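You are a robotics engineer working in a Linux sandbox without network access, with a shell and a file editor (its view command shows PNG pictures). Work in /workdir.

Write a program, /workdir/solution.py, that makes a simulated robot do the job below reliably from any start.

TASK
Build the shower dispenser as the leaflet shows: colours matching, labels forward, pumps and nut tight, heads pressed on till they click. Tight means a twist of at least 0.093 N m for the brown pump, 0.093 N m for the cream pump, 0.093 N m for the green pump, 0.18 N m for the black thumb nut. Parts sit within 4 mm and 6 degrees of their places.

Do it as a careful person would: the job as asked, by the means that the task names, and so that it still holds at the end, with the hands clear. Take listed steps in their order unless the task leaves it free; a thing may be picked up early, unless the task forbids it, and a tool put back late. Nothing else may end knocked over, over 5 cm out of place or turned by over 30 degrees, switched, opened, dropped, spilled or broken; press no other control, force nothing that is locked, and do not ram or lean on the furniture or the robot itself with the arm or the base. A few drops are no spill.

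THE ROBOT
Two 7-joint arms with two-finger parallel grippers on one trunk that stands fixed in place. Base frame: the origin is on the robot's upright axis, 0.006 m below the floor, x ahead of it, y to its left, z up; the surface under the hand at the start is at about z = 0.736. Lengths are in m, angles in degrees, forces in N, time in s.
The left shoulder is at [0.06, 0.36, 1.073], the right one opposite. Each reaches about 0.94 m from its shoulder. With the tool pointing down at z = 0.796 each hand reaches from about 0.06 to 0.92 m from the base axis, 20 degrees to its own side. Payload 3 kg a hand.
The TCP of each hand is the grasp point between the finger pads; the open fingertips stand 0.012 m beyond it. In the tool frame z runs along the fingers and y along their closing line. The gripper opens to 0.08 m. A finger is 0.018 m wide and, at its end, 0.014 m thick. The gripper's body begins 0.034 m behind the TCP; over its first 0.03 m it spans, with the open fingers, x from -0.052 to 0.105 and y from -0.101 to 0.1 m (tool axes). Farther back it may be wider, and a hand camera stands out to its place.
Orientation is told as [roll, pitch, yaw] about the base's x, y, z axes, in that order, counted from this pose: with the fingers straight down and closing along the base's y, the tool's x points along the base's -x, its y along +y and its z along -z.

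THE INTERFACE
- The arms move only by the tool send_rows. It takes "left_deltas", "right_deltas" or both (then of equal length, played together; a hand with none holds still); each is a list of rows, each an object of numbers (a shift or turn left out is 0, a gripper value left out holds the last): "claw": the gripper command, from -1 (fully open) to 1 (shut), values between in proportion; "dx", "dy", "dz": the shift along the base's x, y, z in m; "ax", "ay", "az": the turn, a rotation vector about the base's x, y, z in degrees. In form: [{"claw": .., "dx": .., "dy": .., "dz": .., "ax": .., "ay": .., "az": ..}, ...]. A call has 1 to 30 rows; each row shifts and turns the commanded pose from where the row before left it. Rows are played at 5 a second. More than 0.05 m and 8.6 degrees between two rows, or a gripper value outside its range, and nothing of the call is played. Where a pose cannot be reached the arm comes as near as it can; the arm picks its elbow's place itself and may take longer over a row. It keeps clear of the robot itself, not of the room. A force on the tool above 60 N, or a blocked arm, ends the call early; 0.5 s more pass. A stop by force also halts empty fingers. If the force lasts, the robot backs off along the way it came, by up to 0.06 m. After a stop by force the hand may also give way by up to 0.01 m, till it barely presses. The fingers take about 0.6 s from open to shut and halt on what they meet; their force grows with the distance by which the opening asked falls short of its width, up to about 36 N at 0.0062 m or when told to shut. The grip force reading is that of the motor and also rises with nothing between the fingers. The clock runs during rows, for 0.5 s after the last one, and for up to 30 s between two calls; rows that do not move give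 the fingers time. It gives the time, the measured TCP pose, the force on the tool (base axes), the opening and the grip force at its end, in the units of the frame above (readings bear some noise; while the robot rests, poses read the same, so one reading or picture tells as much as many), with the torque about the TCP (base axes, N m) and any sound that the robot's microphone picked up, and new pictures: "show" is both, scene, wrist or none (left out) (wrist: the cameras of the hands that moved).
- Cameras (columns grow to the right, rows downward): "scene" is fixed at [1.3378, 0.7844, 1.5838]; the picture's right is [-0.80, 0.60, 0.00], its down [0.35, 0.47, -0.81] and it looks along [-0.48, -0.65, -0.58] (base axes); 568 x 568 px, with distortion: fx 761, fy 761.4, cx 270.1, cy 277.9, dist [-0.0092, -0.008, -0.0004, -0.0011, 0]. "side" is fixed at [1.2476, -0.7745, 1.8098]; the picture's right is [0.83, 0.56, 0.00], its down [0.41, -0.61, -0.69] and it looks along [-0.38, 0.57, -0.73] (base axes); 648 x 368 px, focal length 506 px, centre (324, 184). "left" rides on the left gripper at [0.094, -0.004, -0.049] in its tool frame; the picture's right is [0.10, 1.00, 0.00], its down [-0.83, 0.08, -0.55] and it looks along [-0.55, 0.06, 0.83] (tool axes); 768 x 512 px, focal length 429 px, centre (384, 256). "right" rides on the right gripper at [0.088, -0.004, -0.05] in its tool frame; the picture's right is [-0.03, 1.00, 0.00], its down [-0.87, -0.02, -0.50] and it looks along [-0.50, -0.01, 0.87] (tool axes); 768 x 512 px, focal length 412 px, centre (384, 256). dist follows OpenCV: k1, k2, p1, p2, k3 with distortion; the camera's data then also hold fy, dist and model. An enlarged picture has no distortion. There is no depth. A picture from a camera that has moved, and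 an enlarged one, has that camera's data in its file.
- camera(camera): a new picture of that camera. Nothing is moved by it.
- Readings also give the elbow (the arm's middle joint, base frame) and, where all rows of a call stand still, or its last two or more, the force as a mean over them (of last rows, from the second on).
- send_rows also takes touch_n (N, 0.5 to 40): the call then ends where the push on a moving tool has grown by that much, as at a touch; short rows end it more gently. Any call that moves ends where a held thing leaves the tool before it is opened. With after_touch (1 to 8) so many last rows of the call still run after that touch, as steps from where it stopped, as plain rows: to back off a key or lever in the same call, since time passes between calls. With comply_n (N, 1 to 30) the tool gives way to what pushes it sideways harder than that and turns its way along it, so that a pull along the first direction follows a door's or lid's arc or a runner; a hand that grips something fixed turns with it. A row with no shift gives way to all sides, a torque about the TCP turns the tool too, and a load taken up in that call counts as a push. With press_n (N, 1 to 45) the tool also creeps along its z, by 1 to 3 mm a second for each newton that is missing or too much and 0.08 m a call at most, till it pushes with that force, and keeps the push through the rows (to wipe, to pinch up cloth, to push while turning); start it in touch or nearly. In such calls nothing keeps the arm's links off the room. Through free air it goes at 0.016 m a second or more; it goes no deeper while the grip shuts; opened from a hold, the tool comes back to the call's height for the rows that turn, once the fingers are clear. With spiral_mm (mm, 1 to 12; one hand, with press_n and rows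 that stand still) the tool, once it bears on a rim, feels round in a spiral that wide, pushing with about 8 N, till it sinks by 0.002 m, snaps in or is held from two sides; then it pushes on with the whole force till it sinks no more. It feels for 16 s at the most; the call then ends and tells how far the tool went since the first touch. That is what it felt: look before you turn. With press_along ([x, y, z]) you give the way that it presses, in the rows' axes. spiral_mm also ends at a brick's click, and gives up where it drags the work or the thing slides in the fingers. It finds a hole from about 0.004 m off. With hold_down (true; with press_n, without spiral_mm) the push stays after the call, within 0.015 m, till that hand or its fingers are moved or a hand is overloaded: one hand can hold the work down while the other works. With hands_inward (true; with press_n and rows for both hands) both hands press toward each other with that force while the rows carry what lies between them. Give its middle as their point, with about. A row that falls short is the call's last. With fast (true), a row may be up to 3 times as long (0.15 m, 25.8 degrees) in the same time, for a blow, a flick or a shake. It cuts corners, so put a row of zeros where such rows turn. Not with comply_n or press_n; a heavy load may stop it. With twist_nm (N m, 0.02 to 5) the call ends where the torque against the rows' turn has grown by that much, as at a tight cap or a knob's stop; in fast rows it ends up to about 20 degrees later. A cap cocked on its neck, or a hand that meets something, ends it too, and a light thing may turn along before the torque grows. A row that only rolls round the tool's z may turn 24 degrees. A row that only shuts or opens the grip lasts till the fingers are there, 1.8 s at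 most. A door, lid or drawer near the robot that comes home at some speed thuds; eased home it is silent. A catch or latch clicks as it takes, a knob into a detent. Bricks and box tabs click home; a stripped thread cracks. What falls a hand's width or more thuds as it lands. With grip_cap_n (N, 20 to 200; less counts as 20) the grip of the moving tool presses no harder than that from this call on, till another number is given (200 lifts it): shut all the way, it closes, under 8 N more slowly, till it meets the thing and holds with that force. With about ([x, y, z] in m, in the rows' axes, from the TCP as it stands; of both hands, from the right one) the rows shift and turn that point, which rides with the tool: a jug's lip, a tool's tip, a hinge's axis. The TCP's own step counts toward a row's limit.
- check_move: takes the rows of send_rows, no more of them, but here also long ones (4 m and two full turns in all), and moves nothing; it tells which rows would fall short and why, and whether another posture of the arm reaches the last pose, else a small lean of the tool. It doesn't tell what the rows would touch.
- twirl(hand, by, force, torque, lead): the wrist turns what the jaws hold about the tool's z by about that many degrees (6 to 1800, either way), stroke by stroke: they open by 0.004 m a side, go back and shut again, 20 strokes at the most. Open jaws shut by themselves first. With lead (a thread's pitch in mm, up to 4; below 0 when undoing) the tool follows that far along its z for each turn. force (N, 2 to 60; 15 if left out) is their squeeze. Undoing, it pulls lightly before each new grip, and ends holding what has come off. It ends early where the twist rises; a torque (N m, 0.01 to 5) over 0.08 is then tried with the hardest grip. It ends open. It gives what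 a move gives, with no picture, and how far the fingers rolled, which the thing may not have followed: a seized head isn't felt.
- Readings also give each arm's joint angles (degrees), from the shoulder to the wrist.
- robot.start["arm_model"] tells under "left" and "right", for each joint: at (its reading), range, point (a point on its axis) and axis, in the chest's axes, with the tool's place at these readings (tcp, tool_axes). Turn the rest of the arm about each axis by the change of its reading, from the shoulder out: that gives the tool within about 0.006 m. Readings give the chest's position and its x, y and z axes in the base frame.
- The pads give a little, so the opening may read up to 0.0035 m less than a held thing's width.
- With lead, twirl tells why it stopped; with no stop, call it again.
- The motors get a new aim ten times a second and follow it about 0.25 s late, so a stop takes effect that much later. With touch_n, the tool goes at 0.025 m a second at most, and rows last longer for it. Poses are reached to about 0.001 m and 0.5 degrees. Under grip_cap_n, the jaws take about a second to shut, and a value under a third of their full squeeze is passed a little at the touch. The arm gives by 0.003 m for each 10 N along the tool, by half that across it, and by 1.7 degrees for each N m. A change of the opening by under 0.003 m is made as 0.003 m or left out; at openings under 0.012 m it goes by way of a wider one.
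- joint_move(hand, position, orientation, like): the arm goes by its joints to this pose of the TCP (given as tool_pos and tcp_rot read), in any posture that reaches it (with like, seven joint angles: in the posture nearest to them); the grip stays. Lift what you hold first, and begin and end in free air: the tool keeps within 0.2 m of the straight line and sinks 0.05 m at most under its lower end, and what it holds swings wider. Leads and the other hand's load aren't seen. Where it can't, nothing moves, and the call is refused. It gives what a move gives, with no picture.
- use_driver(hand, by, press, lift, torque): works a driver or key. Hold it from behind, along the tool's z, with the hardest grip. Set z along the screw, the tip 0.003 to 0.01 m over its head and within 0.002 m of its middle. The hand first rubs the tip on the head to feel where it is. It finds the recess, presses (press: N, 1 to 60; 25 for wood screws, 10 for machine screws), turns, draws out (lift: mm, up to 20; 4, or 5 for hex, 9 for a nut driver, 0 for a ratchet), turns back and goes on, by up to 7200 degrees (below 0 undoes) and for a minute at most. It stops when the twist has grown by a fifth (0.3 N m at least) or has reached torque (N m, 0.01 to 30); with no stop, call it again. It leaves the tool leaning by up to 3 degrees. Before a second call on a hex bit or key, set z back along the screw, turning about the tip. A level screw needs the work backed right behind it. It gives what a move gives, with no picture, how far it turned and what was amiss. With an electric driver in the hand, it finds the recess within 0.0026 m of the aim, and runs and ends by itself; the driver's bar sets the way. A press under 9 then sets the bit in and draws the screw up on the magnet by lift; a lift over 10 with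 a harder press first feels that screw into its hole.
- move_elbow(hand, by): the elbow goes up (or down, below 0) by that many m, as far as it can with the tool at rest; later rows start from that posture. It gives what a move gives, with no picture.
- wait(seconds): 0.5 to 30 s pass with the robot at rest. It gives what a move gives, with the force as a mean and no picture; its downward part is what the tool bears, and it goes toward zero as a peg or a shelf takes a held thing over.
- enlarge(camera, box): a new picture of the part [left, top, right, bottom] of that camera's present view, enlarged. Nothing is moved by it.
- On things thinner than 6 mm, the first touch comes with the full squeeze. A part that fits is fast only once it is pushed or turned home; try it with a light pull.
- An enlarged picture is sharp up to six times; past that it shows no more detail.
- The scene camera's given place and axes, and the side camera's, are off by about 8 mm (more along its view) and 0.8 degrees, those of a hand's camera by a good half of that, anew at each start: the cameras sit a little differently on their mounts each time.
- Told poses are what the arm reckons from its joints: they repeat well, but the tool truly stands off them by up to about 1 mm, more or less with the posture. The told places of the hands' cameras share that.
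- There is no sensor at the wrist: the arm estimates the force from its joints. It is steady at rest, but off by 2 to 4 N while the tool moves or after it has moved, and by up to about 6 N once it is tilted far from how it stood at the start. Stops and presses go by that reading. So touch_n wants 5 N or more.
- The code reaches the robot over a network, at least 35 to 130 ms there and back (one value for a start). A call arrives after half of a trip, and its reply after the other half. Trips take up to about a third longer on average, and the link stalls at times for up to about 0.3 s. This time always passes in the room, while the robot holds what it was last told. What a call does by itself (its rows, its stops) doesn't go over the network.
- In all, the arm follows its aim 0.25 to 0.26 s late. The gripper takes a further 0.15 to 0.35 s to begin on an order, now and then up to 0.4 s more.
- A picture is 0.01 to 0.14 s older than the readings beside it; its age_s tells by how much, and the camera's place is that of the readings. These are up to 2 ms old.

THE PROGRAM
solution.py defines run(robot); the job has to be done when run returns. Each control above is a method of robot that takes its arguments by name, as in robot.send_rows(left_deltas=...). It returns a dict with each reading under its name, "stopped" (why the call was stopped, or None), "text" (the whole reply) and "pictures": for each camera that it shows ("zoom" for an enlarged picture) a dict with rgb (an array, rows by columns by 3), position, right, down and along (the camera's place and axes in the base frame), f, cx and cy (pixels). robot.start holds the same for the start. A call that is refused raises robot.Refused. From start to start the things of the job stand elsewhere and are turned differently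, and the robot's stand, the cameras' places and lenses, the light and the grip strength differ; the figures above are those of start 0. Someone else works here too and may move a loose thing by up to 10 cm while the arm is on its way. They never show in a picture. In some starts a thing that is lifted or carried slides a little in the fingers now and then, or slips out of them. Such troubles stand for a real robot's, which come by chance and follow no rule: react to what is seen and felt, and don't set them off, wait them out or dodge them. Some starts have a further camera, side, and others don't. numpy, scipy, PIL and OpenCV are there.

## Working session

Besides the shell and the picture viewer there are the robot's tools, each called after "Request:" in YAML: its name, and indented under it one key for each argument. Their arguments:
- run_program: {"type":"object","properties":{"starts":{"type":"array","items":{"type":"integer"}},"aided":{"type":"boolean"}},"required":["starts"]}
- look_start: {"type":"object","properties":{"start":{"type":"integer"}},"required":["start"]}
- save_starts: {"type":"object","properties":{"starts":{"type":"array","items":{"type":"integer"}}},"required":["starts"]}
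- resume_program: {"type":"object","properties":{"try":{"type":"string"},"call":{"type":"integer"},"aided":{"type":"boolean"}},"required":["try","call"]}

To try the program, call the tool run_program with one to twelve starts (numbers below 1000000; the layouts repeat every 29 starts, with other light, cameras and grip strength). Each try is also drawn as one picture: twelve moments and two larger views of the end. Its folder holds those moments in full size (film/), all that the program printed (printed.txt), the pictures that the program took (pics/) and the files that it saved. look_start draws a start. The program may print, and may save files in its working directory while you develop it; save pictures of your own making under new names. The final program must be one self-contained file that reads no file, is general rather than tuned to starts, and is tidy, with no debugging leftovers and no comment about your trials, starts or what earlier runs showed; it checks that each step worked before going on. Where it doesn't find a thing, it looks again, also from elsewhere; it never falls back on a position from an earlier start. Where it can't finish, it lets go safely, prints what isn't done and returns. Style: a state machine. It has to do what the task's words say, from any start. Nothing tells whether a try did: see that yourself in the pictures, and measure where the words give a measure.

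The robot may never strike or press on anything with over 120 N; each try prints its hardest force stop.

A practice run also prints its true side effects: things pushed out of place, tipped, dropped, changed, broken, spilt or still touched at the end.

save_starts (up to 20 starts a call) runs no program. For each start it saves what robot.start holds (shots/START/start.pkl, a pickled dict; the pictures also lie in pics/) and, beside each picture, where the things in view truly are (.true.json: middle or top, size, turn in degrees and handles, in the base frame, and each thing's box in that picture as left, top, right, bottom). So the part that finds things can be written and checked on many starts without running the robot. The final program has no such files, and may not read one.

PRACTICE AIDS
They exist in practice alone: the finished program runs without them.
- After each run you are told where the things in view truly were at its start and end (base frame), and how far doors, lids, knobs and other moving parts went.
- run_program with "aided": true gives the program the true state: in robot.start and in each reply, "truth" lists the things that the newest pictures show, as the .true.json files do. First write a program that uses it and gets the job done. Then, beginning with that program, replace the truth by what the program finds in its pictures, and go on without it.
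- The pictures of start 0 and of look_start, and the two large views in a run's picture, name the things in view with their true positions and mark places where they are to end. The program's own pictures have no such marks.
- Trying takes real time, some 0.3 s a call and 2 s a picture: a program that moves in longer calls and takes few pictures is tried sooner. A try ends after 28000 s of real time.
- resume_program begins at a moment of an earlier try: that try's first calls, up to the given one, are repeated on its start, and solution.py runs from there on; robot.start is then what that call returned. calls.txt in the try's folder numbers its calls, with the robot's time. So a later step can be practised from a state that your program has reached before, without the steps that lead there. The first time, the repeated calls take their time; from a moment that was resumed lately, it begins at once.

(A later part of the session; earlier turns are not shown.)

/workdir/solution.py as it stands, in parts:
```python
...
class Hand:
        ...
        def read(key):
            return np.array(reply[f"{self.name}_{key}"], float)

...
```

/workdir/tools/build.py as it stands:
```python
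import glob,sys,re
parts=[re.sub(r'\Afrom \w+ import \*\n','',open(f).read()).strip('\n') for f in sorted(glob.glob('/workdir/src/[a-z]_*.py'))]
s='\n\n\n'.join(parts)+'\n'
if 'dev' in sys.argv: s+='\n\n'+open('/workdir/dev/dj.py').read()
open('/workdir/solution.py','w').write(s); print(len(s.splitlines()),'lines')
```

```bash
cd /workdir; python tools/build.py; awk 'length>120' solution.py; grep -n "open(\|pickle\|truth\|import os\|import sys" solution.py; python -m pyflakes solution.py 2>&1 | head; python -c "import ast;ast.parse(open('solution.py').read())"; head -30 solution.py; ls runs/060_start3050; cp solution.py final_v3.py; md5sum solution.py
```

```text
2828 lines
python3.13: No module named pyflakes
import copy
import itertools
import re
import warnings
from dataclasses import dataclass, replace
from functools import cache, cached_property

import cv2
import numpy as np
from scipy import ndimage, special
from scipy.spatial import ConvexHull, cKDTree
from scipy.spatial.transform import Rotation

MM = 0.001
X, Y, Z = np.eye(3)
ALL_ROUND, SQUARE = np.arange(0, 360, 10), (0, 90, 180, 270)
HANDS = ("left", "right")
COLOURS = ("brown", "cream", "green")
STEPS = ("bottle", "pump", "plate", "nut", "head")


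# ---------------------------------------------------------------- poses

def unit(v):
    v = np.asarray(v, float)
    return v / np.maximum(np.linalg.norm(v, axis=-1, keepdims=True), 1e-12)


def norm(v):
    return np.linalg.norm(v, axis=-1)
calls.txt
film
film.png
log.txt
pics
printed.txt
snaps.pkl
solution.py
9ba0b8b4e41376ffa5e3e9589e1bd19f  solution.py
```

```bash
cd /workdir; python - <<'EOF'
p='src/a_geometry.py'; s=open(p).read()
s='''"""Builds the shower dispenser in the leaflet's order: bottles, pumps, lock plate, thumb nut, pump heads.

The state machine is the class Job at the end of the file. It rests on Scene, which finds the things by fitting
their shapes to the pictures, on Planner, which chooses grips and spots, and on Hand, which moves an arm.
"""
'''+s
open(p,'w').write(s)
EOF
python tools/build.py; python - <<'EOF'
import ast,re
s=open('/workdir/solution.py').read(); t=ast.parse(s)
names=set()
for n in ast.walk(t):
    if isinstance(n,(ast.FunctionDef,ast.ClassDef)): names.add(n.name)
for n in t.body:
    if isinstance(n,ast.Assign):
        for m in ast.walk(n.targets[0]):
            if isinstance(m,ast.Name): names.add(m.id)
    if isinstance(n,(ast.Import,ast.ImportFrom)):
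        for a in n.names: names.add(a.asname or a.name)
print([n for n in names if len(re.findall(r'\b'+n+r'\b',s))<2])
for f in ast.walk(t):
    if isinstance(f,ast.FunctionDef):
        st={m.id for m in ast.walk(f) if isinstance(m,ast.Name) and isinstance(m.ctx,ast.Store)}|{a.arg for a in f.args.args}
        ld={m.id for m in ast.walk(f) if isinstance(m,ast.Name) and isinstance(m.ctx,ast.Load)}
        u=st-ld-{'_','self'}
        if u: print(f.name,u)
EOF
cp solution.py final_v3.py; cat src/f_plan.py
```

```text
2833 lines
['__getitem__']
from e_arm import *
# ---------------------------------------------------------------- planning

ANY_LEAN = np.arange(-170, 181, 10)
LEAST_GAP, GRAZE = 0.6 * MM, -3 * MM  # the gap that a move leaves, and the overlap that is risked as a last resort
RAKE_OPENING, STEP_IN = 8 * MM, np.array([0.04 * Z])
EASING = 0.037  # how far the leaflet or the board's end is slid where it is in the way
# How high over its seat a part starts its way down, and how far the tool may lean from its axis then.
RISE = {"bottle": 0.055, "pump": 0.085, "plate": 0.045, "nut": 0.032, "head": 0.036}
SEAT_LEAN = {"bottle": 25, "pump": 100, "plate": 22, "nut": 7, "head": 13}


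def hold(point, width, cost, closings=ALL_ROUND, leans=ANY_LEAN, backs=(3,), rolls=(0,), cants=(0,)):
    """Ways to take a part at a point (mm, degrees). The tool is turned round the part's axis, canted towards one
    finger, leant round its closing line, rolled round its own axis, and kept so far back."""
    closing, lean, back, roll, cant = np.array(list(itertools.product(closings, leans, backs, rolls, cants)), float).T
    poses = turn(Z, closing) @ turn(X, cant) @ turn(Y, lean) @ pose(TOOL_DOWN) @ turn(Z, roll)
    return np.array(point), poses @ shift(np.outer(-back * MM, Z)), width, cost + 0.03 * np.abs(back - backs[0])


HOLDS = {
    "bottle": [hold((0, 0, MOUTH), 21.6, 0, leans=(0, -10, 10, -20, 20), backs=(2, 4)),
               hold((0, 0, SHOULDER), 45, 0.5, SQUARE, np.arange(-30, 31, 10), (-8, 0)),
               *(hold((0, 0, z), 45, cost, SQUARE, np.arange(-130, 131, 10), (4, 14, 22))
                 for z, cost in ((25, 1), (42, 0.7), (60, 0.7)))],
    "pump": [hold((0, 0, COLLAR / 2), 29.7, 0, backs=(2, 5)),
             hold((0, 0, 13), 29.7, 0.3, leans=np.arange(-50, 51, 10), backs=[5]),
             *(hold((0, 0, COLLAR / 2), width, cost, leans=(-90, 90), backs=[back], rolls=(-roll, roll))
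               for roll, width, back, cost in ((90, COLLAR, 20, 1.5), (70, 24.5, 20, 2.5), (50, 29, 20, 2.5),
                                               (20, 33, 9, 1.5))),
             *(hold((0, 0, z), width, cost) for z, width, cost in
               ((29, 13.1, 1.2), (37, 6.3, 1.2), (42, 6.3, 1.5), (-12, 11.3, 0.8), (-16, 11.3, 1.2),
                (-38, 3.8, 2), (-50, 3.8, 2.3), (-62, 3.8, 2.6)))],
    "plate": [*(hold((x, LIP_Y, LIP), 2, (x / 55) ** 2, (0, 180), np.arange(-40, 41, 5), (0, 1, 2, 3))
                for x in (0, -31, 31, -55, 55)),
              *(hold((x, LIP_Y, LIP), 2, SLIDING_ONLY, (0, 180), np.arange(-45, 46, 5), (2, 6), cants=(0, -15, 15))
                for x in (-85, 85))],
    "nut": [hold((0, 0, 9.6), 23.2, 0, backs=(4, 6)), hold((0, 0, 13), 23.2, 0.3, backs=(4, 6)),
            hold((0, 0, 13), 23.2, 1.2, leans=np.arange(-50, 51, 5), backs=[10]),
            hold((0, 0, 6.5), 23.2, 0.6, leans=np.arange(130, 231, 10), backs=(5, 7, 9))],
    "head": [*(hold((0, 0, z), 24.1, cost, backs=(5, 2, 7)) for z, cost in ((HEAD / 2, 0), (14, 0.3), (3, 0.6))),
             hold((0, 0, 14), 24.1, 1.2, leans=np.arange(-50, 51, 5), backs=[10]),
             hold((0, 0, HEAD / 2), 28, 2, backs=[7], cants=(-22, 22)),
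             hold((0, 0, HEAD / 2), 29, 3.5, backs=(5, 9), cants=(-45, 45, -68, 68)),
             hold((0, -25, 14), 6.3, 1.5, (90, 270), backs=(2, 5)),
             hold((0, -13.5, 10), 51, 1.2, (0, 180, -12, 12, 168, 192), backs=(3, 7), cants=(0, -22, 22))],
}


@dataclass
class Grips:
    """Poses of the tool in a part's own frame, each with its width and cost."""
    poses: np.ndarray
    widths: np.ndarray
    costs: np.ndarray

    def __getitem__(self, index):
        return Grips(self.poses[index], self.widths[index], self.costs[index])

    @property
    def leans(self):
        return angle(self.poses[..., :3, 2], -Z)


@dataclass
class Move:
    """One way to take a part and set it down. entry is the tool's pose in the part's frame before the fingers shut.
    The ways are offsets of the tool from where it grips or lets go."""
    hand: Hand
    grip: Grips
    cost: float
    pick_posture: np.ndarray
    entry: np.ndarray = None
    opening: float = 0.0
    way_in: np.ndarray = None
    way_out: np.ndarray = None
    purpose: str = None
    goal: np.ndarray = None
    way_down: np.ndarray = None
    way_back: np.ndarray = None
    place_posture: np.ndarray = None


@cache
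def grips_of(kind, shape, scale):
    found = [(shift(point * scale) @ poses, np.full(len(poses), width * scale), costs)
             for point, poses, width, costs in HOLDS[kind]]
    grips = Grips(*map(np.concatenate, zip(*found)))
    return grips[tool_room(grips.poses, grips.widths + 2 * MM, Obstacles(shape.skin)) > LEAST_GAP]


@cache
def rakes(depth):
    """Tool poses for pushing along x: the lowest so many metres of the fingers are just behind and above the origin."""
    leans = np.concatenate([turn(Y, np.arange(-48, 49, 12)), turn(X, (-24, -12, 12, 24))])
    turns = (turn(Z, SQUARE)[:, None] @ leans @ pose(TOOL_DOWN)).reshape(-1, 4, 4)
    fingers = np.vstack(pads(RAKE_OPENING))
    x, y, z = np.moveaxis(apply(turns, fingers[:, :3]) + np.outer(fingers[:, 3], X - Z), -1, 0)
    low = z < z.min(1, keepdims=True) + depth
    return shift(-np.c_[x.max(1, where=low, initial=-1), y.mean(1, where=low), z.min(1)]) @ turns


def way_room(tools, widths, ways, obstacles):
    """The least gap that the gripper leaves on a way from each pose."""
    room, widths = np.full(len(tools), Obstacles.FAR), np.broadcast_to(widths, len(tools))
    for offset in along(ways):
        hopeful = room > LEAST_GAP
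        moved = (shift(offset) @ tools)[hopeful]
        room[hopeful] = np.minimum(room[hopeful], tool_room(moved, widths[hopeful], obstacles))
    return room


def ways_back(tools, widths, obstacles):
    """For each pose, a clear way between it and free air for the open gripper, and the gap on that way."""
    back = -tools[:, :3, 2]
    ways, room = np.zeros((len(tools), 1, 3)), np.zeros(len(tools))
    for direction in (back, back * 0 + Z, unit(back * [1, 1, 0.15])):
        todo = room <= LEAST_GAP
        ways[todo, 0] = 0.05 * direction[todo]
        room[todo] = way_room(tools[todo], np.broadcast_to(widths, len(tools))[todo], ways[todo], obstacles)
    return ways, room


def tightness(room):
    return np.where(room > LEAST_GAP, 1.5 * np.exp(-room / (2.5 * MM)), np.inf)


def stroke(hands, tools, costs, opening, way, obstacles):
    """The cheapest move that sets the tool down at one of these poses and takes it along a way; or None."""
    keep = np.flatnonzero(way_room(tools, opening, np.vstack([way, way[-1] + STEP_IN]), obstacles) > 1.5 * MM)
    keep, moves = keep[np.argsort(costs[keep])[:100]], []
    for hand in hands:
        above, strain = hand.reach_along(tools[keep], [STEP_IN, way], obstacles)
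        moves += [Move(hand, None, cost, posture, tool, opening, STEP_IN, way)
                  for tool, cost, posture in zip(tools[keep], costs[keep] + strain, above) if cost < np.inf]
    return min(moves, key=lambda move: move.cost, default=None)


class Planner:
    """Finds a hand, a grip and clear ways to bring one part nearer to its seat."""

    def __init__(self, scene, hands, part, place=None, others=None, hasty=False):
        self.scene, self.hands, self.part = scene, hands, part
        self.others = others or scene.obstacles(without=[part])
        self.holder = next((hand for hand in hands if hand.load is part and place is None), None)
        self.builder = min(hands, key=lambda hand: norm(hand.chain.points[0] - scene.seat(part)[:3, 3]))
        self.place, self.hasty = part.pose if place is None else place, hasty
        if part.round and 20 < tilt(self.place) < 160 and not self.holder:
            self.place = frame(self.place[:3, 2], Z, self.place[:3, 3])

    def supposing(self, place):
        """A planner that tries only the plain ways of taking the part, from another place."""
        return Planner(self.scene, self.hands, self.part, place, self.others, hasty=True)

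    # -- taking the part

    @cached_property
    def everything(self):
        return Obstacles(np.vstack([self.others.points, apply(self.place, self.part.shape.skin)]), self.scene.ground)

    def gaps_along(self, place, way):
        skin = apply(place, self.part.shape.rough_skin)
        return self.scene.clearance(skin + along(way, 0.006)[:, None], [self.part])

    def exits(self):
        """Ways on which the part itself comes free."""
        if tilt(self.place) < 25 and self.place[2, 3] > self.scene.ground(self.place[:3, 3]) + 5 * MM \
                and self.scene.holds(self.place[:3, 3]):
            return [np.outer([0.01, RISE[self.part.kind]], unit(self.place[:3, 2] + Z))]
        ways = [np.array([0.01 * Z, 0.06 * Z])]
        if self.hasty:
            return ways
        ways += [np.array([0.01 * (Z + side), 0.05 * (Z + side)]) for side in 0.6 * compass(ALL_ROUND[::3])]
        ways += [np.array([0.004 * Z + 0.002 * side, 0.02 * Z + length * side])
                 for length in (0.06, 0.12) for side in compass(ALL_ROUND[::2])]
        exits = []
        for way in ways:
            gaps = self.gaps_along(self.place, np.vstack([way, way[-1] + 0.06 * Z]))
            if gaps.min() > min(gaps[0], 0) - 0.5 * MM and gaps[-3:].min() > 5 * MM and gaps[5:].min() > MM:
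                exits.append((norm(way[-1, :2]) - 8 * gaps.mean(), way))
        return [way for _, way in sorted(exits, key=lambda item: item[0])[:12]]

    @cached_property
    def picks(self):
        """The first halves of all moves, the cheapest first."""
        if self.holder:
            grip = Grips(inverse(self.holder.hold), self.holder.width + 2 * MM, self.holder.grip.costs)
            return [Move(self.holder, grip, 0.0, self.holder.posture)]
        grips = grips_of(self.part.kind, self.part.shape, self.scene.unit)
        grips = grips[grips.costs < (1 if self.hasty else SLIDING_ONLY)]
        grips = grips[angle((self.place @ grips.poses)[:, :3, 2], -Z) < 72]
        grips = grips[tool_room(self.place @ grips.poses, grips.widths + 5 * MM, self.others) > LEAST_GAP]
        tools, count = self.place @ grips.poses, len(grips.costs)
        costs, openings, ways_in = np.full(count, np.inf), np.zeros(count), np.zeros((count, 1, 3))
        for spare, extra in ((0.012, 0), (0.005, 0.8)):
            todo = np.isinf(costs)
            openings[todo] = grips.widths[todo] + spare
            ways_in[todo], room = ways_back(tools[todo], openings[todo], self.everything)
            costs[todo] = tightness(room) + extra
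        ways_out, squeeze = np.zeros((count, 2, 3)), np.full(count, np.inf)
        for rank, way in enumerate(self.exits()):
            todo = np.flatnonzero(np.isfinite(costs) & (squeeze > 0.1 + 0.03 * rank))
            cost = tightness(way_room(tools[todo], grips.widths[todo], way, self.others)) + 0.03 * rank
            better = cost < squeeze[todo]
            ways_out[todo[better]], squeeze[todo[better]] = way, cost[better]
        costs = np.maximum(costs, squeeze) + grips.costs + self.scene.dread(tools)
        costs += (angle(tools[:, :3, 2], -Z) / 70) ** 2
        keep, picks = np.flatnonzero(np.isfinite(costs)), []
        for hand in self.hands:
            above, strain = hand.reach_along(tools[keep], [ways_in[keep], ways_out[keep]], self.others)
            picks += [Move(hand, grips[k], cost, posture, grips.poses[k], openings[k], ways_in[k], ways_out[k])
                      for k, cost, posture in zip(keep, costs[keep] + strain, above) if cost < np.inf]
        return sorted(picks, key=lambda pick: pick.cost)

    @property
    def pick_cost(self):
        return self.picks[0].cost if self.picks else np.inf

    # -- setting it down

    def cheapest(self, purpose, goals, goal_costs, rise, dislike):
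        """The cheapest move to any of the goals and that goal's number. dislike(grip) adds to a grip's cost."""
        leans = angle(goals[:, 2, :3], -np.reshape([pick.grip.poses[:3, 2] for pick in self.picks], (-1, 1, 3)))
        totals = np.add.outer([pick.cost + dislike(pick.grip) for pick in self.picks], goal_costs)
        totals += np.where(leans < 102, (leans / 90) ** 2, np.inf)
        bounds, any_spin = totals.min(1, initial=np.inf), self.part.round and (tilt(goals) < 45).all()
        best, least, tried, way_down = (None, None), np.inf, set(), np.array([rise * Z])
        for number in np.argsort(bounds, kind="stable"):
            if bounds[number] + 0.2 + 0.03 * len(tried) >= least or len(tried) > (120 if self.hasty else 300):
                break
            pick, total = self.picks[number], totals[number]
            hand, grip = pick.hand, pick.grip
            key = (hand.name, *(grip.poses[2] if any_spin else grip.poses[:3]).round(2).ravel())
            if key in tried:
                continue
            tried.add(key)
            tools = goals @ grip.poses
            keep = np.flatnonzero(hand.near(tools) & (total < least))
            keep = keep[tool_room(tools[keep], grip.widths + 8 * MM, self.others) > LEAST_GAP]
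            keep = keep[np.argsort(total[keep])[:80]]
            ways, room = ways_back(tools[keep], grip.widths + 8 * MM, self.others)
            room = np.minimum(room, way_room(tools[keep], grip.widths, way_down, self.others))
            keep, ways, room = (values[room > LEAST_GAP] for values in (keep, ways, room))
            above, strain = hand.reach_along(tools[keep], [way_down, ways], self.others)
            total = total[keep] + tightness(room) + strain + self.scene.dread(tools[keep])
            total += 0.08 * np.abs(above - pick.pick_posture).max(1, initial=0)
            if total.min(initial=np.inf) < least:
                k, least = total.argmin(), total.min()
                best = replace(pick, cost=least, purpose=purpose, goal=goals[keep[k]], way_down=way_down,
                               way_back=ways[k], place_posture=above[k]), keep[k]
        return best

    def leading_on(self, purpose, goals, rests, costs, rise, sequel, dislike=lambda grip: 0):
        """A cheap move to one of the goals, such that sequel() finds a next move from where the part then rests."""
        for _ in range(2 if self.hasty else 5):
            move, k = self.cheapest(purpose, goals, costs, rise, dislike)
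            if not move or sequel(self.supposing(rests[k])):
                return move
            steps = difference(rests, rests[k])
            alike = (norm(steps[:, 3:]) < 0.8) | (self.part.round and tilt(rests[k]) < 20)
            costs = costs + np.where(alike & (norm(steps[:, :3]) < 0.04), np.inf, 0.3 * alike)
        return None

    def to_seat(self):
        part = self.part
        seat = shift(Z * PUMP_PERCH * self.scene.unit * (part.kind == "pump")) @ self.scene.seat(part)
        goals = seat @ turn(Z, np.arange(0, 360, 15) if part.round else [0])

        def dislike(grip):
            weak = grip.costs > (0.9 if part.kind in ("bottle", "plate") else 0.5)
            nozzle_unseen = part.kind == "head" and angle(grip.poses[:3, 0], -Y) > 19
< truncated lines 274-335 >
...nd self.part.kind != "bottle"
        slants = [0, 10, 20] + [31] * bool(up @ Z > 0.9) if rights_itself else [0]
        for spot, cost in self.spots(min(norm(apply(lie, shape.corners)[:, :2]).max(), 0.042)):
            for slant, drop in itertools.product(slants, (0, 0.005)):
                leaning = turn(lie[:3, :3] @ np.cross(now, up) + 1e-9 * X, slant) @ lie
                rest, goal = (shift(spot + Z * (rise - apply(way, shape.corners)[:, 2].min())) @ spins @ way
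                              for way, rise in ((lie, 0), (leaning, drop)))
                skins = apply(rest, shape.rough_skin)
                free = np.minimum(*(self.others.gaps(skins + rise * Z, 0.0) for rise in (0.012, 0.04))) > 0.0105
                goals, rests = goals + list(goal[free]), rests + list(rest[free])
                costs += [cost + 80 * drop + slant / 30] * free.sum()
        return self.leading_on("spot", *map(np.array, (goals, rests, costs)), 0.04, sequel) if goals else None

    def to_stand(self):
        """A move after which the part stands ready for its seat."""
        return self.to_rack() if self.part.kind == "pump" else self.to_spot(Z, Planner.to_seat)

    def onward(self):
        return self.to_seat() or self.to_stand()

    def aside(self, sequel=onward):
        """A move that lays the part on a free spot: much as it lies now, or on its side if it is upside down."""
        now = self.place[2, :3]
        sides = compass(np.array({"bottle": SQUARE, "head": (14, 166)}.get(self.part.kind, ALL_ROUND[::3])))
        if self.part.kind == "plate" or (tilt(self.place) < 45 and self.part.kind != "pump"):
            return self.to_spot(Z, sequel)
        if self.part.round and 20 < tilt(self.place) < 160:
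            return self.to_spot(unit(now * [1, 1, 0]), sequel)
        nearest = sides[np.argsort(angle(sides, now))[:1 + (tilt(self.place) > 150)]]
        return next(filter(None, (self.to_spot(side, sequel) for side in nearest)), None)

    # -- sliding it

    def slides(self, purpose, tools, costs, opening, place, bearings=np.nan, rise=0.0):
        """Moves that slide the part from a place, with the tool at one of these poses; the most promising first.
        A pose with a bearing serves only for that direction."""
        able = np.any([hand.near(tools) for hand in self.hands], axis=0)
        able[able] = way_room(tools[able], opening, STEP_IN, self.everything) > LEAST_GAP
        able[able] = np.min([hand.reach(tools[able], self.others)[1] for hand in self.hands], axis=0) < np.inf
        costs, place = costs + self.scene.dread(tools), shift(rise * Z) @ place
        ends = np.concatenate([length * compass(ALL_ROUND) for length in (0.02, 0.03, 0.06, 0.1, 0.16)])
        ends = ends[np.argsort(3 * norm(ends) + self.spot_costs(apply(place, self.part.core) + ends))]
        while len(ends):
            end, ends = ends[0], ends[1:]
            keep = able & ~(np.abs(wrap(bearings - heading(end))) > 5)
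            if not keep.any():
                continue
            gaps = self.gaps_along(place, end[None] + 0.3 * MM * Z)
            if gaps.min() < np.clip(gaps[0], -3 * MM, 0) - MM:
                continue
            move = stroke(self.hands, tools[keep], costs[keep], opening, np.array([0 * Z, end]) + rise * Z, self.others)
            if move:
                ends = ends[norm(ends - end) > 0.25 * norm(end)]
                yield replace(move, purpose=purpose, entry=inverse(self.place) @ move.entry, goal=shift(end) @ place)

    @cached_property
    def pushes(self):
        """Moves that set the fingertips down behind the part and push it."""
        skin, centre = apply(self.place, self.part.shape.skin), apply(self.place, self.part.core)
        place, bearings, anchors, found = self.place, ALL_ROUND, [centre], []
        if self.part.kind == "plate":
            bearings = bearings[np.abs(compass(bearings) @ place[:3, 0]) < 0.4]
            anchors = apply(place, box(np.arange(-68, 69, 17), [LIP_Y], [0]) * self.scene.unit)
            if tilt(place) > 1:
                place = shift(np.r_[place[:2, 3], self.scene.fixture.pose[2, 3]]) @ turn(Z, heading(place[:3, 0]))
        for bearing, anchor, depth in itertools.product(bearings, anchors, (0.007, 0.011, 0.02)):
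            lane = shift(anchor) @ turn(Z, bearing)
            ahead, askew = apply(inverse(lane), skin), abs(apply(inverse(lane), centre)[1])
            ahead = ahead[np.abs(ahead[:, 1]) < 0.02]
            level = min(ahead[:, 2].max(), ahead[:, 2].min() + 0.03) - depth
            tools = lane @ shift([ahead[ahead[:, 2] > level, 0].min() - 3 * MM, 0, level]) @ rakes(depth)
            found.append((tools, angle(tools[:, :3, 2], -Z) / 60 + 30 * askew + 0.007 / depth, [bearing] * len(tools)))
        tools, costs, bearings = map(np.concatenate, zip(*found))
        return list(itertools.islice(self.slides("rake", tools, costs, RAKE_OPENING, place, bearings), 10))

    def rake(self):
        """A move that pushes the part to where it can be taken."""
        costs = [0.5 * move.cost + self.supposing(move.goal).pick_cost for move in self.pushes]
        return self.pushes[np.argmin(costs)] if np.isfinite(costs).any() else None

    def nudge(self):
        """A move that at least pushes the part to a better place."""
        return next((move for move in self.pushes if self.gain(move) > 0.1), None)

    def shove(self):
        """A move that pinches an end of a lying pump, or of the plate's lip, and drags the part to where it can be
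        lifted. The fingers may stand askew: the part then swivels as they shut."""
        grips = grips_of(self.part.kind, self.part.shape, self.scene.unit)
        handles = {"pump": box([0], [0], (-50, 37)), "plate": box((-85, 85), [LIP_Y], [LIP])}.get(self.part.kind, ())
        sunk = self.scene.fixture.pose[2, 3] - apply(self.place, self.part.shape.corners)[:, 2].min()
        for yaw, handle in itertools.product((0, 15, -15, 30, -30, 45, -45), handles):
            pivot = apply(self.place, handle * self.scene.unit)
            place = about(pivot, turn(Z, yaw)) @ self.place
            tools = place @ grips.poses[grips.widths < 8 * MM]
            tools = tools[(norm(tools[:, :3, 3] - pivot) < 0.015) & (angle(tools[:, :3, 2], -Z) < 48)]
            moves = self.slides("shove", tools, angle(tools[:, :3, 2], -Z) / 40, 0.018 + 0.0006 * abs(yaw), place,
                                rise=sunk + 2 * MM if sunk > 3 * MM else 0)
            moves = list(itertools.islice(moves, 25))
            picks = [len(Planner(self.scene, self.hands, self.part, move.goal, self.others).picks) for move in moves]
            if any(picks):
                return moves[np.argmax(picks)]
        return None

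    # -- choosing

    def gain(self, move):
        return np.subtract(*self.spot_costs(apply(np.array([self.place, move.goal]), self.part.core)))

    def to_room(self):
        """A move that lays the part on a free spot, whether or not a next move is in sight from there."""
        return self.aside(bool) or self.to_spot(self.place[2, :3], bool)

    def anywhere(self):
        """Any move that takes the part to where there is more room, or nearer to the arms."""
        move = self.to_room()
        if self.holder or (move and self.gain(move) > 0.5):
            return move
        ways = [self.rake] if move else [self.shove, self.rake] if self.part.kind == "pump" else [self.rake, self.shove]
        return next(filter(None, (way() for way in ways)), move)

    def best(self, barred=()):
        """The move that brings the part nearest to its seat, leaving out some purposes; or None."""
        ways = {"seat": self.to_seat, "rack": self.to_stand, "aside": self.aside, "anywhere": self.anywhere}
        return next(filter(None, (way() for purpose, way in ways.items() if purpose not in barred)), None)


class Coaxer(Planner):
    """A planner for a part that no plain grip fits. It bends grips, ways out and postures at random,
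    and keeps what gains room."""

    GIVE = np.array([6 * MM, 3 * MM, 2 * MM, 0.35, 0.15, 0.35])

    def bent(self, hand, grips, genes):
        """The moves that rows of genes stand for, and the gaps that they leave. A row holds the grip's bend (6),
        the fingers' spare opening (1), the slant of the way (3) and the posture (7), which is mended in place."""
        chain, (bends, spare, slants) = hand.chain, np.split(genes[:, :10].clip(-1, 1, genes[:, :10]), (6, 7), 1)
        entries = grips.poses @ nudged(shift(MM * Z), bends * self.GIVE)
        tools, openings = self.place @ entries, grips.widths + (11 + 7 * spare[:, 0]) * MM
        ways, postures = 0.06 * unit(0.3 * Z - tools[:, :3, 2] + slants), genes[:, 10:]
        skin = apply(self.place, self.part.shape.skin[::len(self.part.shape.skin) // 60])
        gaps, others, everything = [ways[:, 2] / 3], self.others.close_by(), self.everything.close_by()
        for share in (0, 0.15, 0.4, 0.7, 1):
            moved = shift(share * ways) @ tools
            gaps.append(tool_room(moved, openings, everything, -0.02) - 3 * MM * share)
            if share > 0:
                gaps.append(others.gaps(skin + share * ways[:, None], 2 * MM * share))
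            if share in (0, 1):
                postures = chain.solve(moved, postures, 5)[0]
                genes[:, 10:] = genes[:, 10:] if share else postures
                gaps += [hand.limb_room(postures, others) - MM, (1.5 - chain.strain(postures).clip(0, 4)) * 4 * MM,
                         3 * MM - 4 * apart(chain.forward(postures), moved, 1, 300)]
        return (entries, openings, ways[:, None], postures), np.transpose(gaps)

    def bred(self, hand, grips):
        """The picks of one hand. Each grip is improved on its own, and the worse ones are given up by and by."""
        def faults():
            shortfall = (2.5 * MM - self.bent(hand, grips[lines], genes)[1]).clip(0)
            return (shortfall.max(1) + 0.3 * norm(shortfall)) / MM + 0.4 * norm(genes[:, :6]) + 0.3 * grips.costs[lines]

        random, lines = self.scene.random, np.arange(len(grips.costs))
        postures = hand.chain.postures_for(self.place @ grips.poses, random.normal(0, 0.7, len(lines)))[0]
        genes = np.c_[np.zeros((len(lines), 10)), postures]
        for count in np.geomspace(200, 5, 60).astype(int):
            order = np.argsort(faults())
            best = order[np.sort(np.unique(lines[order], return_index=True)[1])][:count]
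            lines, genes = (np.resize(values[best], (len(best) + 200, *values.shape[1:])) for values in (lines, genes))
            genes[len(best):] += (random.normal(size=(200, 17)) * np.repeat([1, 0.3], [10, 7])
                                  * np.exp(random.uniform(-3.3, -0.5, (200, 1))))
        grips = grips[lines[:len(best)]]
        moves, gaps = self.bent(hand, grips, genes[:len(best)])
        return [(gap, Move(hand, grips[k], 6 + grips.costs[k] - gap / MM, posture, entry, opening, way, way))
                for k, (gap, entry, opening, way, posture) in enumerate(zip(gaps.min(1), *moves))]

    @cached_property
    def brood(self):
        grips = grips_of(self.part.kind, self.part.shape, self.scene.unit)
        grips = grips[(angle((self.place @ grips.poses)[:, :3, 2], -Z) < 75) & (grips.costs < SLIDING_ONLY)]
        grips = replace(grips, costs=grips.costs + 3 * self.scene.dread(self.place @ grips.poses))
        grips = grips[tool_room(self.place @ grips.poses, grips.widths, self.others, -0.02) > -0.02]
        within = [(hand, grips[hand.near(self.place @ grips.poses)]) for hand in self.hands]
        return [found for hand, near in within if len(near.costs) for found in self.bred(hand, near)]

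    def leaving(self, least_gap):
        return sorted((pick for gap, pick in self.brood if gap > least_gap), key=lambda pick: pick.cost)

    @cached_property
    def picks(self):
        return self.leaving(LEAST_GAP)

    def graze(self):
        """A move on which the hand may lightly touch what stands round the part."""
        self.picks = self.leaving(GRAZE)
        return self.to_room()


def easing(scene, hands, part):
    """The leaflet or the board and a move that slides it a little, such that the part can then be taken; or None."""
    options = []
    if scene.leaflet:
        place, corners = scene.leaflet.pose, scene.leaflet.shape.corners
        face = (0.6 * corners[corners[:, 1].argmin()] + 0.4 * corners[corners[:, 2].argmax()]) * [0, 1, 1]
        options.append((scene.leaflet, apply(place, face), place[:3, 1], place @ shift(EASING * Y)))
    for side in (-1, 1):
        place, bar, pivot = scene.fixture.pose, *scene.at([RACK_HOLES[1] - [0, 21.5 * side, 11], [-160, -30, 0]])
        swivel = about(pivot, turn(Z, side * np.degrees(EASING / norm(bar - pivot))))
        options.append((scene.fixture, bar, side * place[:3, 1], swivel @ place))
    for planner, (body, point, direction, goal) in itertools.product((Planner, Coaxer), options):
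        step, riders, way = difference(body.pose, goal), scene.riders(body), np.array([(EASING + 3 * MM) * direction])
        tools = shift(point - 3 * MM * direction) @ turn(Z, heading(direction)) @ rakes(0.011)
        tools = tools[way_room(tools, RAKE_OPENING, STEP_IN, scene.obstacles()) > LEAST_GAP]
        costs = angle(tools[:, :3, 2], -Z) / 60
        move = stroke(hands, tools, costs, RAKE_OPENING, way, scene.obstacles([body, *riders]))
        if move and body not in scene.eased:
            body.move(step, riders)
            helps = planner(scene, hands, part).pick_cost < np.inf
            body.move(-step, riders)
            if helps:
                return body, replace(move, goal=goal)
    return None


def boxed_in(scene, hands, part):
    """Whether a part will be much harder to take once the parts before it are in their seats."""
    earlier = {other: scene.seat(other) for other in scene.parts.values()
               if STEPS.index(other.kind) <= STEPS.index(part.kind) and other is not part}
    if part.kind == STEPS[0] or norm(part.centre - scene.holder.middle) > 0.3:
        return False
    later = Planner(scene.supposing(earlier), hands, part).pick_cost
    return later > 2.5 and later >= Planner(scene.supposing(dict.fromkeys(earlier)), hands, part).pick_cost + 1


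def hindrance(scene, hands, part):
    """A loose part that keeps this one from being taken and can be taken itself, or None."""
    near = [other for other in scene.loose() if other is not part and norm(other.centre - part.centre) < 0.25]
    gone = dict.fromkeys(near)
    if Planner(scene.supposing(gone), hands, part).picks:
        for other in sorted(near, key=lambda other: -norm(other.centre - part.centre)):
            del gone[other]
            if not Planner(scene.supposing(gone), hands, part).picks:
                if Planner(scene, hands, other).picks:
                    return other
                gone[other] = None
    return None
```

Request:
run_program:
  starts: [5000,5001,5002,5003,5004,5005,5006,5007]

```text
start 5000: the program ran to its end; ended at 1891 s after 844 calls; force stops 0; side effects: none; picture: runs/061_start5000/film.png
truly, at the start (base frame, m): brown dispenser bottle middle [0.611, -0.245, 0.786], turned -169.0 degrees; cream dispenser bottle middle [0.646, -0.37, 0.786], turned 146.0 degrees; green dispenser bottle middle [0.644, -0.186, 0.786], turned -104.0 degrees; lock plate middle [0.802, -0.061, 0.749], turned -76.0 degrees; brown pump middle [0.796, 0.099, 0.754], turned -29.0 degrees; cream pump middle [0.54, -0.035, 0.755], turned -74.0 degrees; green pump middle [0.687, 0.238, 0.754], turned -101.0 degrees; black thumb nut middle [0.83, 0.172, 0.748], turned -154.0 degrees; brown pump head middle [0.713, 0.137, 0.75], turned 172.0 degrees; cream pump head middle [0.591, 0.185, 0.75], turned -22.0 degrees; green pump head middle [0.727, 0.262, 0.75], turned -107.0 degrees; shower dispenser leaflet middle [0.412, -0.01, 0.859], turned 85.0 degrees; dispenser holder middle [0.67, -0.033, 0.8], turned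 85.0 degrees; dispenser work board middle [0.7, -0.035, 0.771], turned 85.0 degrees
truly, at the end (base frame, m): brown dispenser bottle middle [0.677, -0.095, 0.794], turned 86.0 degrees; cream dispenser bottle middle [0.682, -0.034, 0.794], turned 85.0 degrees; green dispenser bottle middle [0.687, 0.027, 0.794], turned 83.0 degrees; lock plate middle [0.663, -0.032, 0.853], turned 85.0 degrees; brown pump middle [0.677, -0.095, 0.817], turned -61.0 degrees; cream pump middle [0.682, -0.034, 0.817], turned -164.0 degrees; green pump middle [0.687, 0.027, 0.817], turned -72.0 degrees; black thumb nut middle [0.635, -0.03, 0.855], turned 31.0 degrees; brown pump head middle [0.69, -0.096, 0.871], turned 85.0 degrees; cream pump head middle [0.695, -0.034, 0.871], turned 86.0 degrees; green pump head middle [0.7, 0.026, 0.871], turned 85.0 degrees
Trouble: the cream pump does not go into its place
Trouble: there is no clear way to set the cream pump down
Trouble: the steel plate has slid in the fingers
Trouble: the cream head slipped out of the fingers
The dispenser is built.

start 5001: the program ran to its end; ended at 1796 s after 865 calls; force stops 0; side effects: none; picture: runs/061_start5001/film.png
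truly, at the start (base frame, m): brown dispenser bottle middle [0.636, -0.302, 0.793], turned 46.0 degrees; cream dispenser bottle middle [0.496, -0.431, 0.785], turned -159.0 degrees; green dispenser bottle middle [0.71, -0.311, 0.793], turned 23.0 degrees; lock plate middle [0.89, -0.199, 0.753], turned -55.0 degrees; brown pump middle [0.769, 0.157, 0.763], turned -96.0 degrees; cream pump middle [0.557, 0.115, 0.753], turned -7.0 degrees; green pump middle [0.643, 0.221, 0.763], turned 26.0 degrees; black thumb nut middle [0.863, 0.142, 0.755], turned 117.0 degrees; brown pump head middle [0.802, 0.017, 0.757], turned 79.0 degrees; cream pump head middle [0.791, 0.217, 0.757], turned 117.0 degrees; green pump head middle [0.585, -0.084, 0.749], turned 153.0 degrees; shower dispenser leaflet middle [0.429, -0.062, 0.871], turned 83.0 degrees; dispenser holder middle [0.702, -0.088, 0.807], turned 83.0 degrees; dispenser work board middle [0.731, -0.091, 0.778], turned 83.0 degrees; blue pyjama top middle [0.595, -0.637, 0.775], its own corners (two of the hem, then the upper outer ends) [[0.6, -0.558, 0.745], [0.6, -0.631, 0.745], [0.492, -0.674, 0.744], [0.678, -0.592, 0.744]], the middle of its top edge [0.562, -0.718, 0.748], 21% lying open; pyjama basket middle [0.586, -0.633, 0.781], turned 173.0 degrees
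truly, at the end (base frame, m): brown dispenser bottle middle [0.706, -0.15, 0.8], turned 83.0 degrees; cream dispenser bottle middle [0.713, -0.09, 0.8], turned 84.0 degrees; green dispenser bottle middle [0.718, -0.028, 0.8], turned 84.0 degrees; lock plate middle [0.694, -0.088, 0.859], turned 84.0 degrees; brown pump middle [0.706, -0.15, 0.823], turned 99.0 degrees; cream pump middle [0.713, -0.09, 0.823], turned -152.0 degrees; green pump middle [0.718, -0.028, 0.823], turned 13.0 degrees; black thumb nut middle [0.666, -0.084, 0.861], turned -100.0 degrees; brown pump head middle [0.719, -0.151, 0.877], turned 83.0 degrees; cream pump head middle [0.726, -0.091, 0.877], turned 85.0 degrees; green pump head middle [0.731, -0.03, 0.877], turned 83.0 degrees
Trouble: the brown pump does not go into its place
Trouble: the brown pump does not go into its place
Trouble: the fingers did not get the cream pump
The dispenser is built.

start 5002: the program ran to its end; ended at 1965 s after 890 calls; force stops 0; side effects: none; picture: runs/061_start5002/film.png
truly, at the start (base frame, m): brown dispenser bottle middle [0.619, -0.179, 0.778], turned -100.0 degrees; cream dispenser bottle middle [0.564, -0.349, 0.778], turned -104.0 degrees; green dispenser bottle middle [0.581, -0.243, 0.778], turned 163.0 degrees; lock plate middle [0.878, -0.053, 0.737], turned -62.0 degrees; brown pump middle [0.658, 0.246, 0.791], turned -122.0 degrees; cream pump middle [0.732, 0.171, 0.746], turned 92.0 degrees; green pump middle [0.556, 0.253, 0.735], turned -168.0 degrees; black thumb nut middle [0.858, 0.295, 0.738], turned 139.0 degrees; brown pump head middle [0.857, 0.094, 0.74], turned 70.0 degrees; cream pump head middle [0.733, 0.294, 0.74], turned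 -57.0 degrees; green pump head middle [0.614, 0.199, 0.74], turned 7.0 degrees; shower dispenser leaflet middle [0.433, -0.029, 0.849], turned 83.0 degrees; dispenser holder middle [0.69, -0.008, 0.793], turned 85.0 degrees; dispenser work board middle [0.722, -0.01, 0.762], turned 85.0 degrees
truly, at the end (base frame, m): brown dispenser bottle middle [0.698, -0.075, 0.786], turned 84.0 degrees; cream dispenser bottle middle [0.704, -0.01, 0.786], turned 84.0 degrees; green dispenser bottle middle [0.71, 0.053, 0.786], turned 85.0 degrees; lock plate middle [0.686, -0.009, 0.848], turned 85.0 degrees; brown pump middle [0.698, -0.075, 0.81], turned -149.0 degrees; cream pump middle [0.704, -0.01, 0.81], turned 57.0 degrees; green pump middle [0.71, 0.053, 0.81], turned -26.0 degrees; black thumb nut middle [0.655, -0.006, 0.851], turned -140.0 degrees; brown pump head middle [0.712, -0.076, 0.867], turned 85.0 degrees; cream pump head middle [0.718, -0.012, 0.867], turned 85.0 degrees; green pump head middle [0.724, 0.052, 0.867], turned 84.0 degrees
Trouble: the green bottle slipped out of the fingers
Trouble: the black nut does not go into its place
The dispenser is built.

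start 5003: the program ran to its end; ended at 1622 s after 761 calls; force stops 0; side effects: none; picture: runs/061_start5003/film.png
truly, at the start (base frame, m): brown dispenser bottle middle [0.485, -0.346, 0.749], turned -1.0 degrees; cream dispenser bottle middle [0.621, -0.45, 0.769], turned 3.0 degrees; green dispenser bottle middle [0.557, -0.138, 0.781], turned -102.0 degrees; lock plate middle [0.828, -0.223, 0.743], turned 157.0 degrees; brown pump middle [0.621, 0.181, 0.748], turned -63.0 degrees; cream pump middle [0.521, 0.106, 0.74], turned 137.0 degrees; green pump middle [0.584, 0.235, 0.793], turned -85.0 degrees; black thumb nut middle [0.793, 0.176, 0.742], turned 150.0 degrees; brown pump head middle [0.792, 0.085, 0.744], turned 130.0 degrees; cream pump head middle [0.756, -0.035, 0.744], turned -41.0 degrees; green pump head middle [0.659, 0.092, 0.744], turned 151.0 degrees; dispenser holder middle [0.649, -0.064, 0.795], turned 93.0 degrees; dispenser work board middle [0.679, -0.062, 0.765], turned 93.0 degrees; shower dispenser leaflet middle [0.37, 0.003, 0.854], turned 94.0 degrees
truly, at the end (base frame, m): brown dispenser bottle middle [0.662, -0.127, 0.789], turned 92.0 degrees; cream dispenser bottle middle [0.659, -0.063, 0.789], turned 92.0 degrees; green dispenser bottle middle [0.657, -0.001, 0.789], turned 90.0 degrees; lock plate middle [0.642, -0.064, 0.849], turned 92.0 degrees; brown pump middle [0.662, -0.127, 0.812], turned -84.0 degrees; cream pump middle [0.659, -0.063, 0.812], turned 171.0 degrees; green pump middle [0.657, -0.001, 0.812], turned -26.0 degrees; black thumb nut middle [0.613, -0.066, 0.851], turned -165.0 degrees; brown pump head middle [0.676, -0.126, 0.867], turned 93.0 degrees;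 cream pump head middle [0.673, -0.063, 0.867], turned 93.0 degrees; green pump head middle [0.67, 0.0, 0.867], turned 93.0 degrees
The dispenser is built.

start 5004: the program ran to its end; ended at 1684 s after 736 calls; force stops 0; side effects: none; picture: runs/061_start5004/film.png
truly, at the start (base frame, m): brown dispenser bottle middle [0.537, -0.483, 0.786], turned -93.0 degrees; cream dispenser bottle middle [0.398, -0.45, 0.777], turned 59.0 degrees; green dispenser bottle middle [0.505, -0.417, 0.786], turned -91.0 degrees; lock plate middle [0.678, -0.446, 0.748], turned 77.0 degrees; brown pump middle [0.82, -0.166, 0.747], turned 25.0 degrees; cream pump middle [0.503, -0.15, 0.746], turned 175.0 degrees; green pump middle [0.548, 0.124, 0.746], turned -52.0 degrees; black thumb nut middle [0.874, -0.078, 0.74], turned 139.0 degrees; brown pump head middle [0.553, 0.017, 0.743], turned -30.0 degrees; cream pump head middle [0.661, -0.081, 0.75], turned 120.0 degrees; green pump head middle [0.679, 0.02, 0.75], turned 147.0 degrees; shower dispenser leaflet middle [0.371, -0.173, 0.861], turned 80.0 degrees; dispenser holder middle [0.63, -0.231, 0.8], turned 79.0 degrees; dispenser work board middle [0.659, -0.237, 0.771], turned 79.0 degrees; blue pyjama top middle [0.479, -0.77, 0.768], its own corners (two of the hem, then the upper outer ends) [[0.49, -0.692, 0.738], [0.484, -0.764, 0.737], [0.373, -0.799, 0.737], [0.565, -0.732, 0.737]], the middle of its top edge [0.44, -0.848, 0.741], 21% lying open
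truly, at the end (base frame, m): brown dispenser bottle middle [0.63, -0.293, 0.793], turned 77.0 degrees; cream dispenser bottle middle [0.642, -0.234, 0.793], turned 78.0 degrees; green dispenser bottle middle [0.653, -0.174, 0.793], turned 77.0 degrees; lock plate middle [0.623, -0.231, 0.852], turned 78.0 degrees; brown pump middle [0.63, -0.293, 0.816], turned -110.0 degrees; cream pump middle [0.642, -0.234, 0.816], turned 165.0 degrees; green pump middle [0.653, -0.174, 0.816], turned -88.0 degrees; black thumb nut middle [0.596, -0.224, 0.854], turned 7.0 degrees; brown pump head middle [0.642, -0.296, 0.869], turned 80.0 degrees; cream pump head middle [0.655, -0.236, 0.869], turned 80.0 degrees; green pump head middle [0.666, -0.176, 0.869], turned 79.0 degrees
The dispenser is built.

start 5005: the program ran to its end; ended at 2058 s after 908 calls; force stops 0; side effects: none; picture: runs/061_start5005/film.png
truly, at the start (base frame, m): brown dispenser bottle middle [0.554, -0.373, 0.789], turned 127.0 degrees; cream dispenser bottle middle [0.392, -0.439, 0.78], turned 22.0 degrees; green dispenser bottle middle [0.798, -0.174, 0.789], turned 109.0 degrees; lock plate middle [0.794, -0.364, 0.75], turned 58.0 degrees; brown pump middle [0.763, 0.104, 0.757], turned 19.0 degrees; cream pump middle [0.634, -0.012, 0.802], turned 33.0 degrees; green pump middle [0.572, 0.041, 0.757], turned 135.0 degrees; black thumb nut middle [0.852, 0.093, 0.75], turned 148.0 degrees; brown pump head middle [0.578, -0.032, 0.752], turned -119.0 degrees; cream pump head middle [0.771, -0.095, 0.752], turned -98.0 degrees; green pump head middle [0.731, 0.024, 0.752], turned -109.0 degrees; shower dispenser leaflet middle [0.405, -0.151, 0.87], turned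 85.0 degrees; dispenser holder middle [0.673, -0.198, 0.804], turned 86.0 degrees; dispenser work board middle [0.704, -0.2, 0.773], turned 86.0 degrees
truly, at the end (base frame, m): brown dispenser bottle middle [0.679, -0.262, 0.797], turned 85.0 degrees; cream dispenser bottle middle [0.685, -0.2, 0.797], turned 87.0 degrees; green dispenser bottle middle [0.687, -0.135, 0.797], turned 85.0 degrees; lock plate middle [0.665, -0.197, 0.858], turned 87.0 degrees; brown pump middle [0.679, -0.262, 0.82], turned 176.0 degrees; cream pump middle [0.685, -0.2, 0.82], turned -49.0 degrees; green pump middle [0.687, -0.135, 0.82], turned 31.0 degrees; black thumb nut middle [0.636, -0.196, 0.86], turned 28.0 degrees; brown pump head middle [0.693, -0.263, 0.876], turned 86.0 degrees; cream pump head middle [0.698, -0.2, 0.876], turned 87.0 degrees; green pump head middle [0.701, -0.136, 0.876], turned 86.0 degrees
Trouble: the cream bottle was not found
Trouble: the fingers did not get the green pump
The dispenser is built.

start 5006: the program ran to its end; ended at 1839 s after 824 calls; force stops 0; side effects: none; picture: runs/061_start5006/film.png
truly, at the start (base frame, m): brown dispenser bottle middle [0.601, -0.202, 0.779], turned 17.0 degrees; cream dispenser bottle middle [0.62, -0.328, 0.779], turned 54.0 degrees; green dispenser bottle middle [0.583, -0.092, 0.779], turned 32.0 degrees; lock plate middle [0.807, -0.244, 0.738], turned -15.0 degrees; brown pump middle [0.868, 0.123, 0.735], turned -43.0 degrees; cream pump middle [0.585, 0.006, 0.746], turned 158.0 degrees; green pump middle [0.644, 0.268, 0.746], turned -177.0 degrees; black thumb nut middle [0.789, 0.328, 0.738], turned -46.0 degrees; brown pump head middle [0.721,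 0.325, 0.74], turned 25.0 degrees; cream pump head middle [0.71, 0.218, 0.74], turned 113.0 degrees; green pump head middle [0.791, 0.049, 0.74], turned 26.0 degrees; shower dispenser leaflet middle [0.418, -0.033, 0.85], turned 97.0 degrees; dispenser holder middle [0.68, 0.024, 0.794], turned 94.0 degrees; dispenser work board middle [0.712, 0.027, 0.762], turned 94.0 degrees
truly, at the end (base frame, m): brown dispenser bottle middle [0.698, -0.04, 0.787], turned 93.0 degrees; cream dispenser bottle middle [0.692, 0.024, 0.787], turned 94.0 degrees; green dispenser bottle middle [0.688, 0.091, 0.787], turned 93.0 degrees; lock plate middle [0.673, 0.024, 0.85], turned 94.0 degrees; brown pump middle [0.698, -0.04, 0.811], turned -42.0 degrees; cream pump middle [0.692, 0.024, 0.811], turned -130.0 degrees; green pump middle [0.688, 0.091, 0.811], turned 73.0 degrees; black thumb nut middle [0.643, 0.022, 0.852], turned 116.0 degrees; brown pump head middle [0.712, -0.039, 0.869], turned 94.0 degrees; cream pump head middle [0.706, 0.025, 0.869], turned 94.0 degrees; green pump head middle [0.702, 0.092, 0.869], turned 94.0 degrees
Trouble: the cream pump does not go into its place
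The dispenser is built.

start 5007: the program ran to its end; ended at 1719 s after 788 calls; force stops 0; side effects: none; picture: runs/061_start5007/film.png
truly, at the start (base frame, m): brown dispenser bottle middle [0.714, 0.296, 0.781], turned -13.0 degrees; cream dispenser bottle middle [0.867, 0.304, 0.749], turned 134.0 degrees; green dispenser bottle middle [0.796, 0.198, 0.781], turned 0.0 degrees; lock plate middle [0.554, 0.315, 0.742], turned 153.0 degrees; brown pump middle [0.776, -0.219, 0.741], turned -126.0 degrees; cream pump middle [0.668, -0.143, 0.75], turned -120.0 degrees; green pump middle [0.668, -0.216, 0.75], turned 2.0 degrees; black thumb nut middle [0.494, -0.196, 0.742], turned -79.0 degrees; brown pump head middle [0.6, -0.238, 0.744], turned 80.0 degrees; cream pump head middle [0.557, -0.088, 0.744], turned 140.0 degrees; green pump head middle [0.775, -0.139, 0.744], turned 37.0 degrees; dispenser holder middle [0.677, 0.042, 0.795], turned -95.0 degrees; dispenser work board middle [0.647, 0.045, 0.765], turned -95.0 degrees
truly, at the end (base frame, m): brown dispenser bottle middle [0.672, 0.106, 0.789], turned -95.0 degrees; cream dispenser bottle middle [0.667, 0.042, 0.789], turned -96.0 degrees; green dispenser bottle middle [0.66, -0.02, 0.789], turned -97.0 degrees; lock plate middle [0.684, 0.041, 0.849], turned -96.0 degrees; brown pump middle [0.672, 0.106, 0.812], turned 21.0 degrees; cream pump middle [0.667, 0.042, 0.812], turned 13.0 degrees; green pump middle [0.66, -0.02, 0.812], turned 169.0 degrees; black thumb nut middle [0.714, 0.039, 0.852], turned -42.0 degrees; brown pump head middle [0.659, 0.107, 0.867], turned -95.0 degrees; cream pump head middle [0.653, 0.043, 0.867], turned -95.0 degrees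; green pump head middle [0.647, -0.018, 0.867], turned -95.0 degrees
Trouble: the fingers did not get the brown pump
Trouble: the steel plate has slid in the fingers
Trouble: the black nut is not where it was
The dispenser is built.
```

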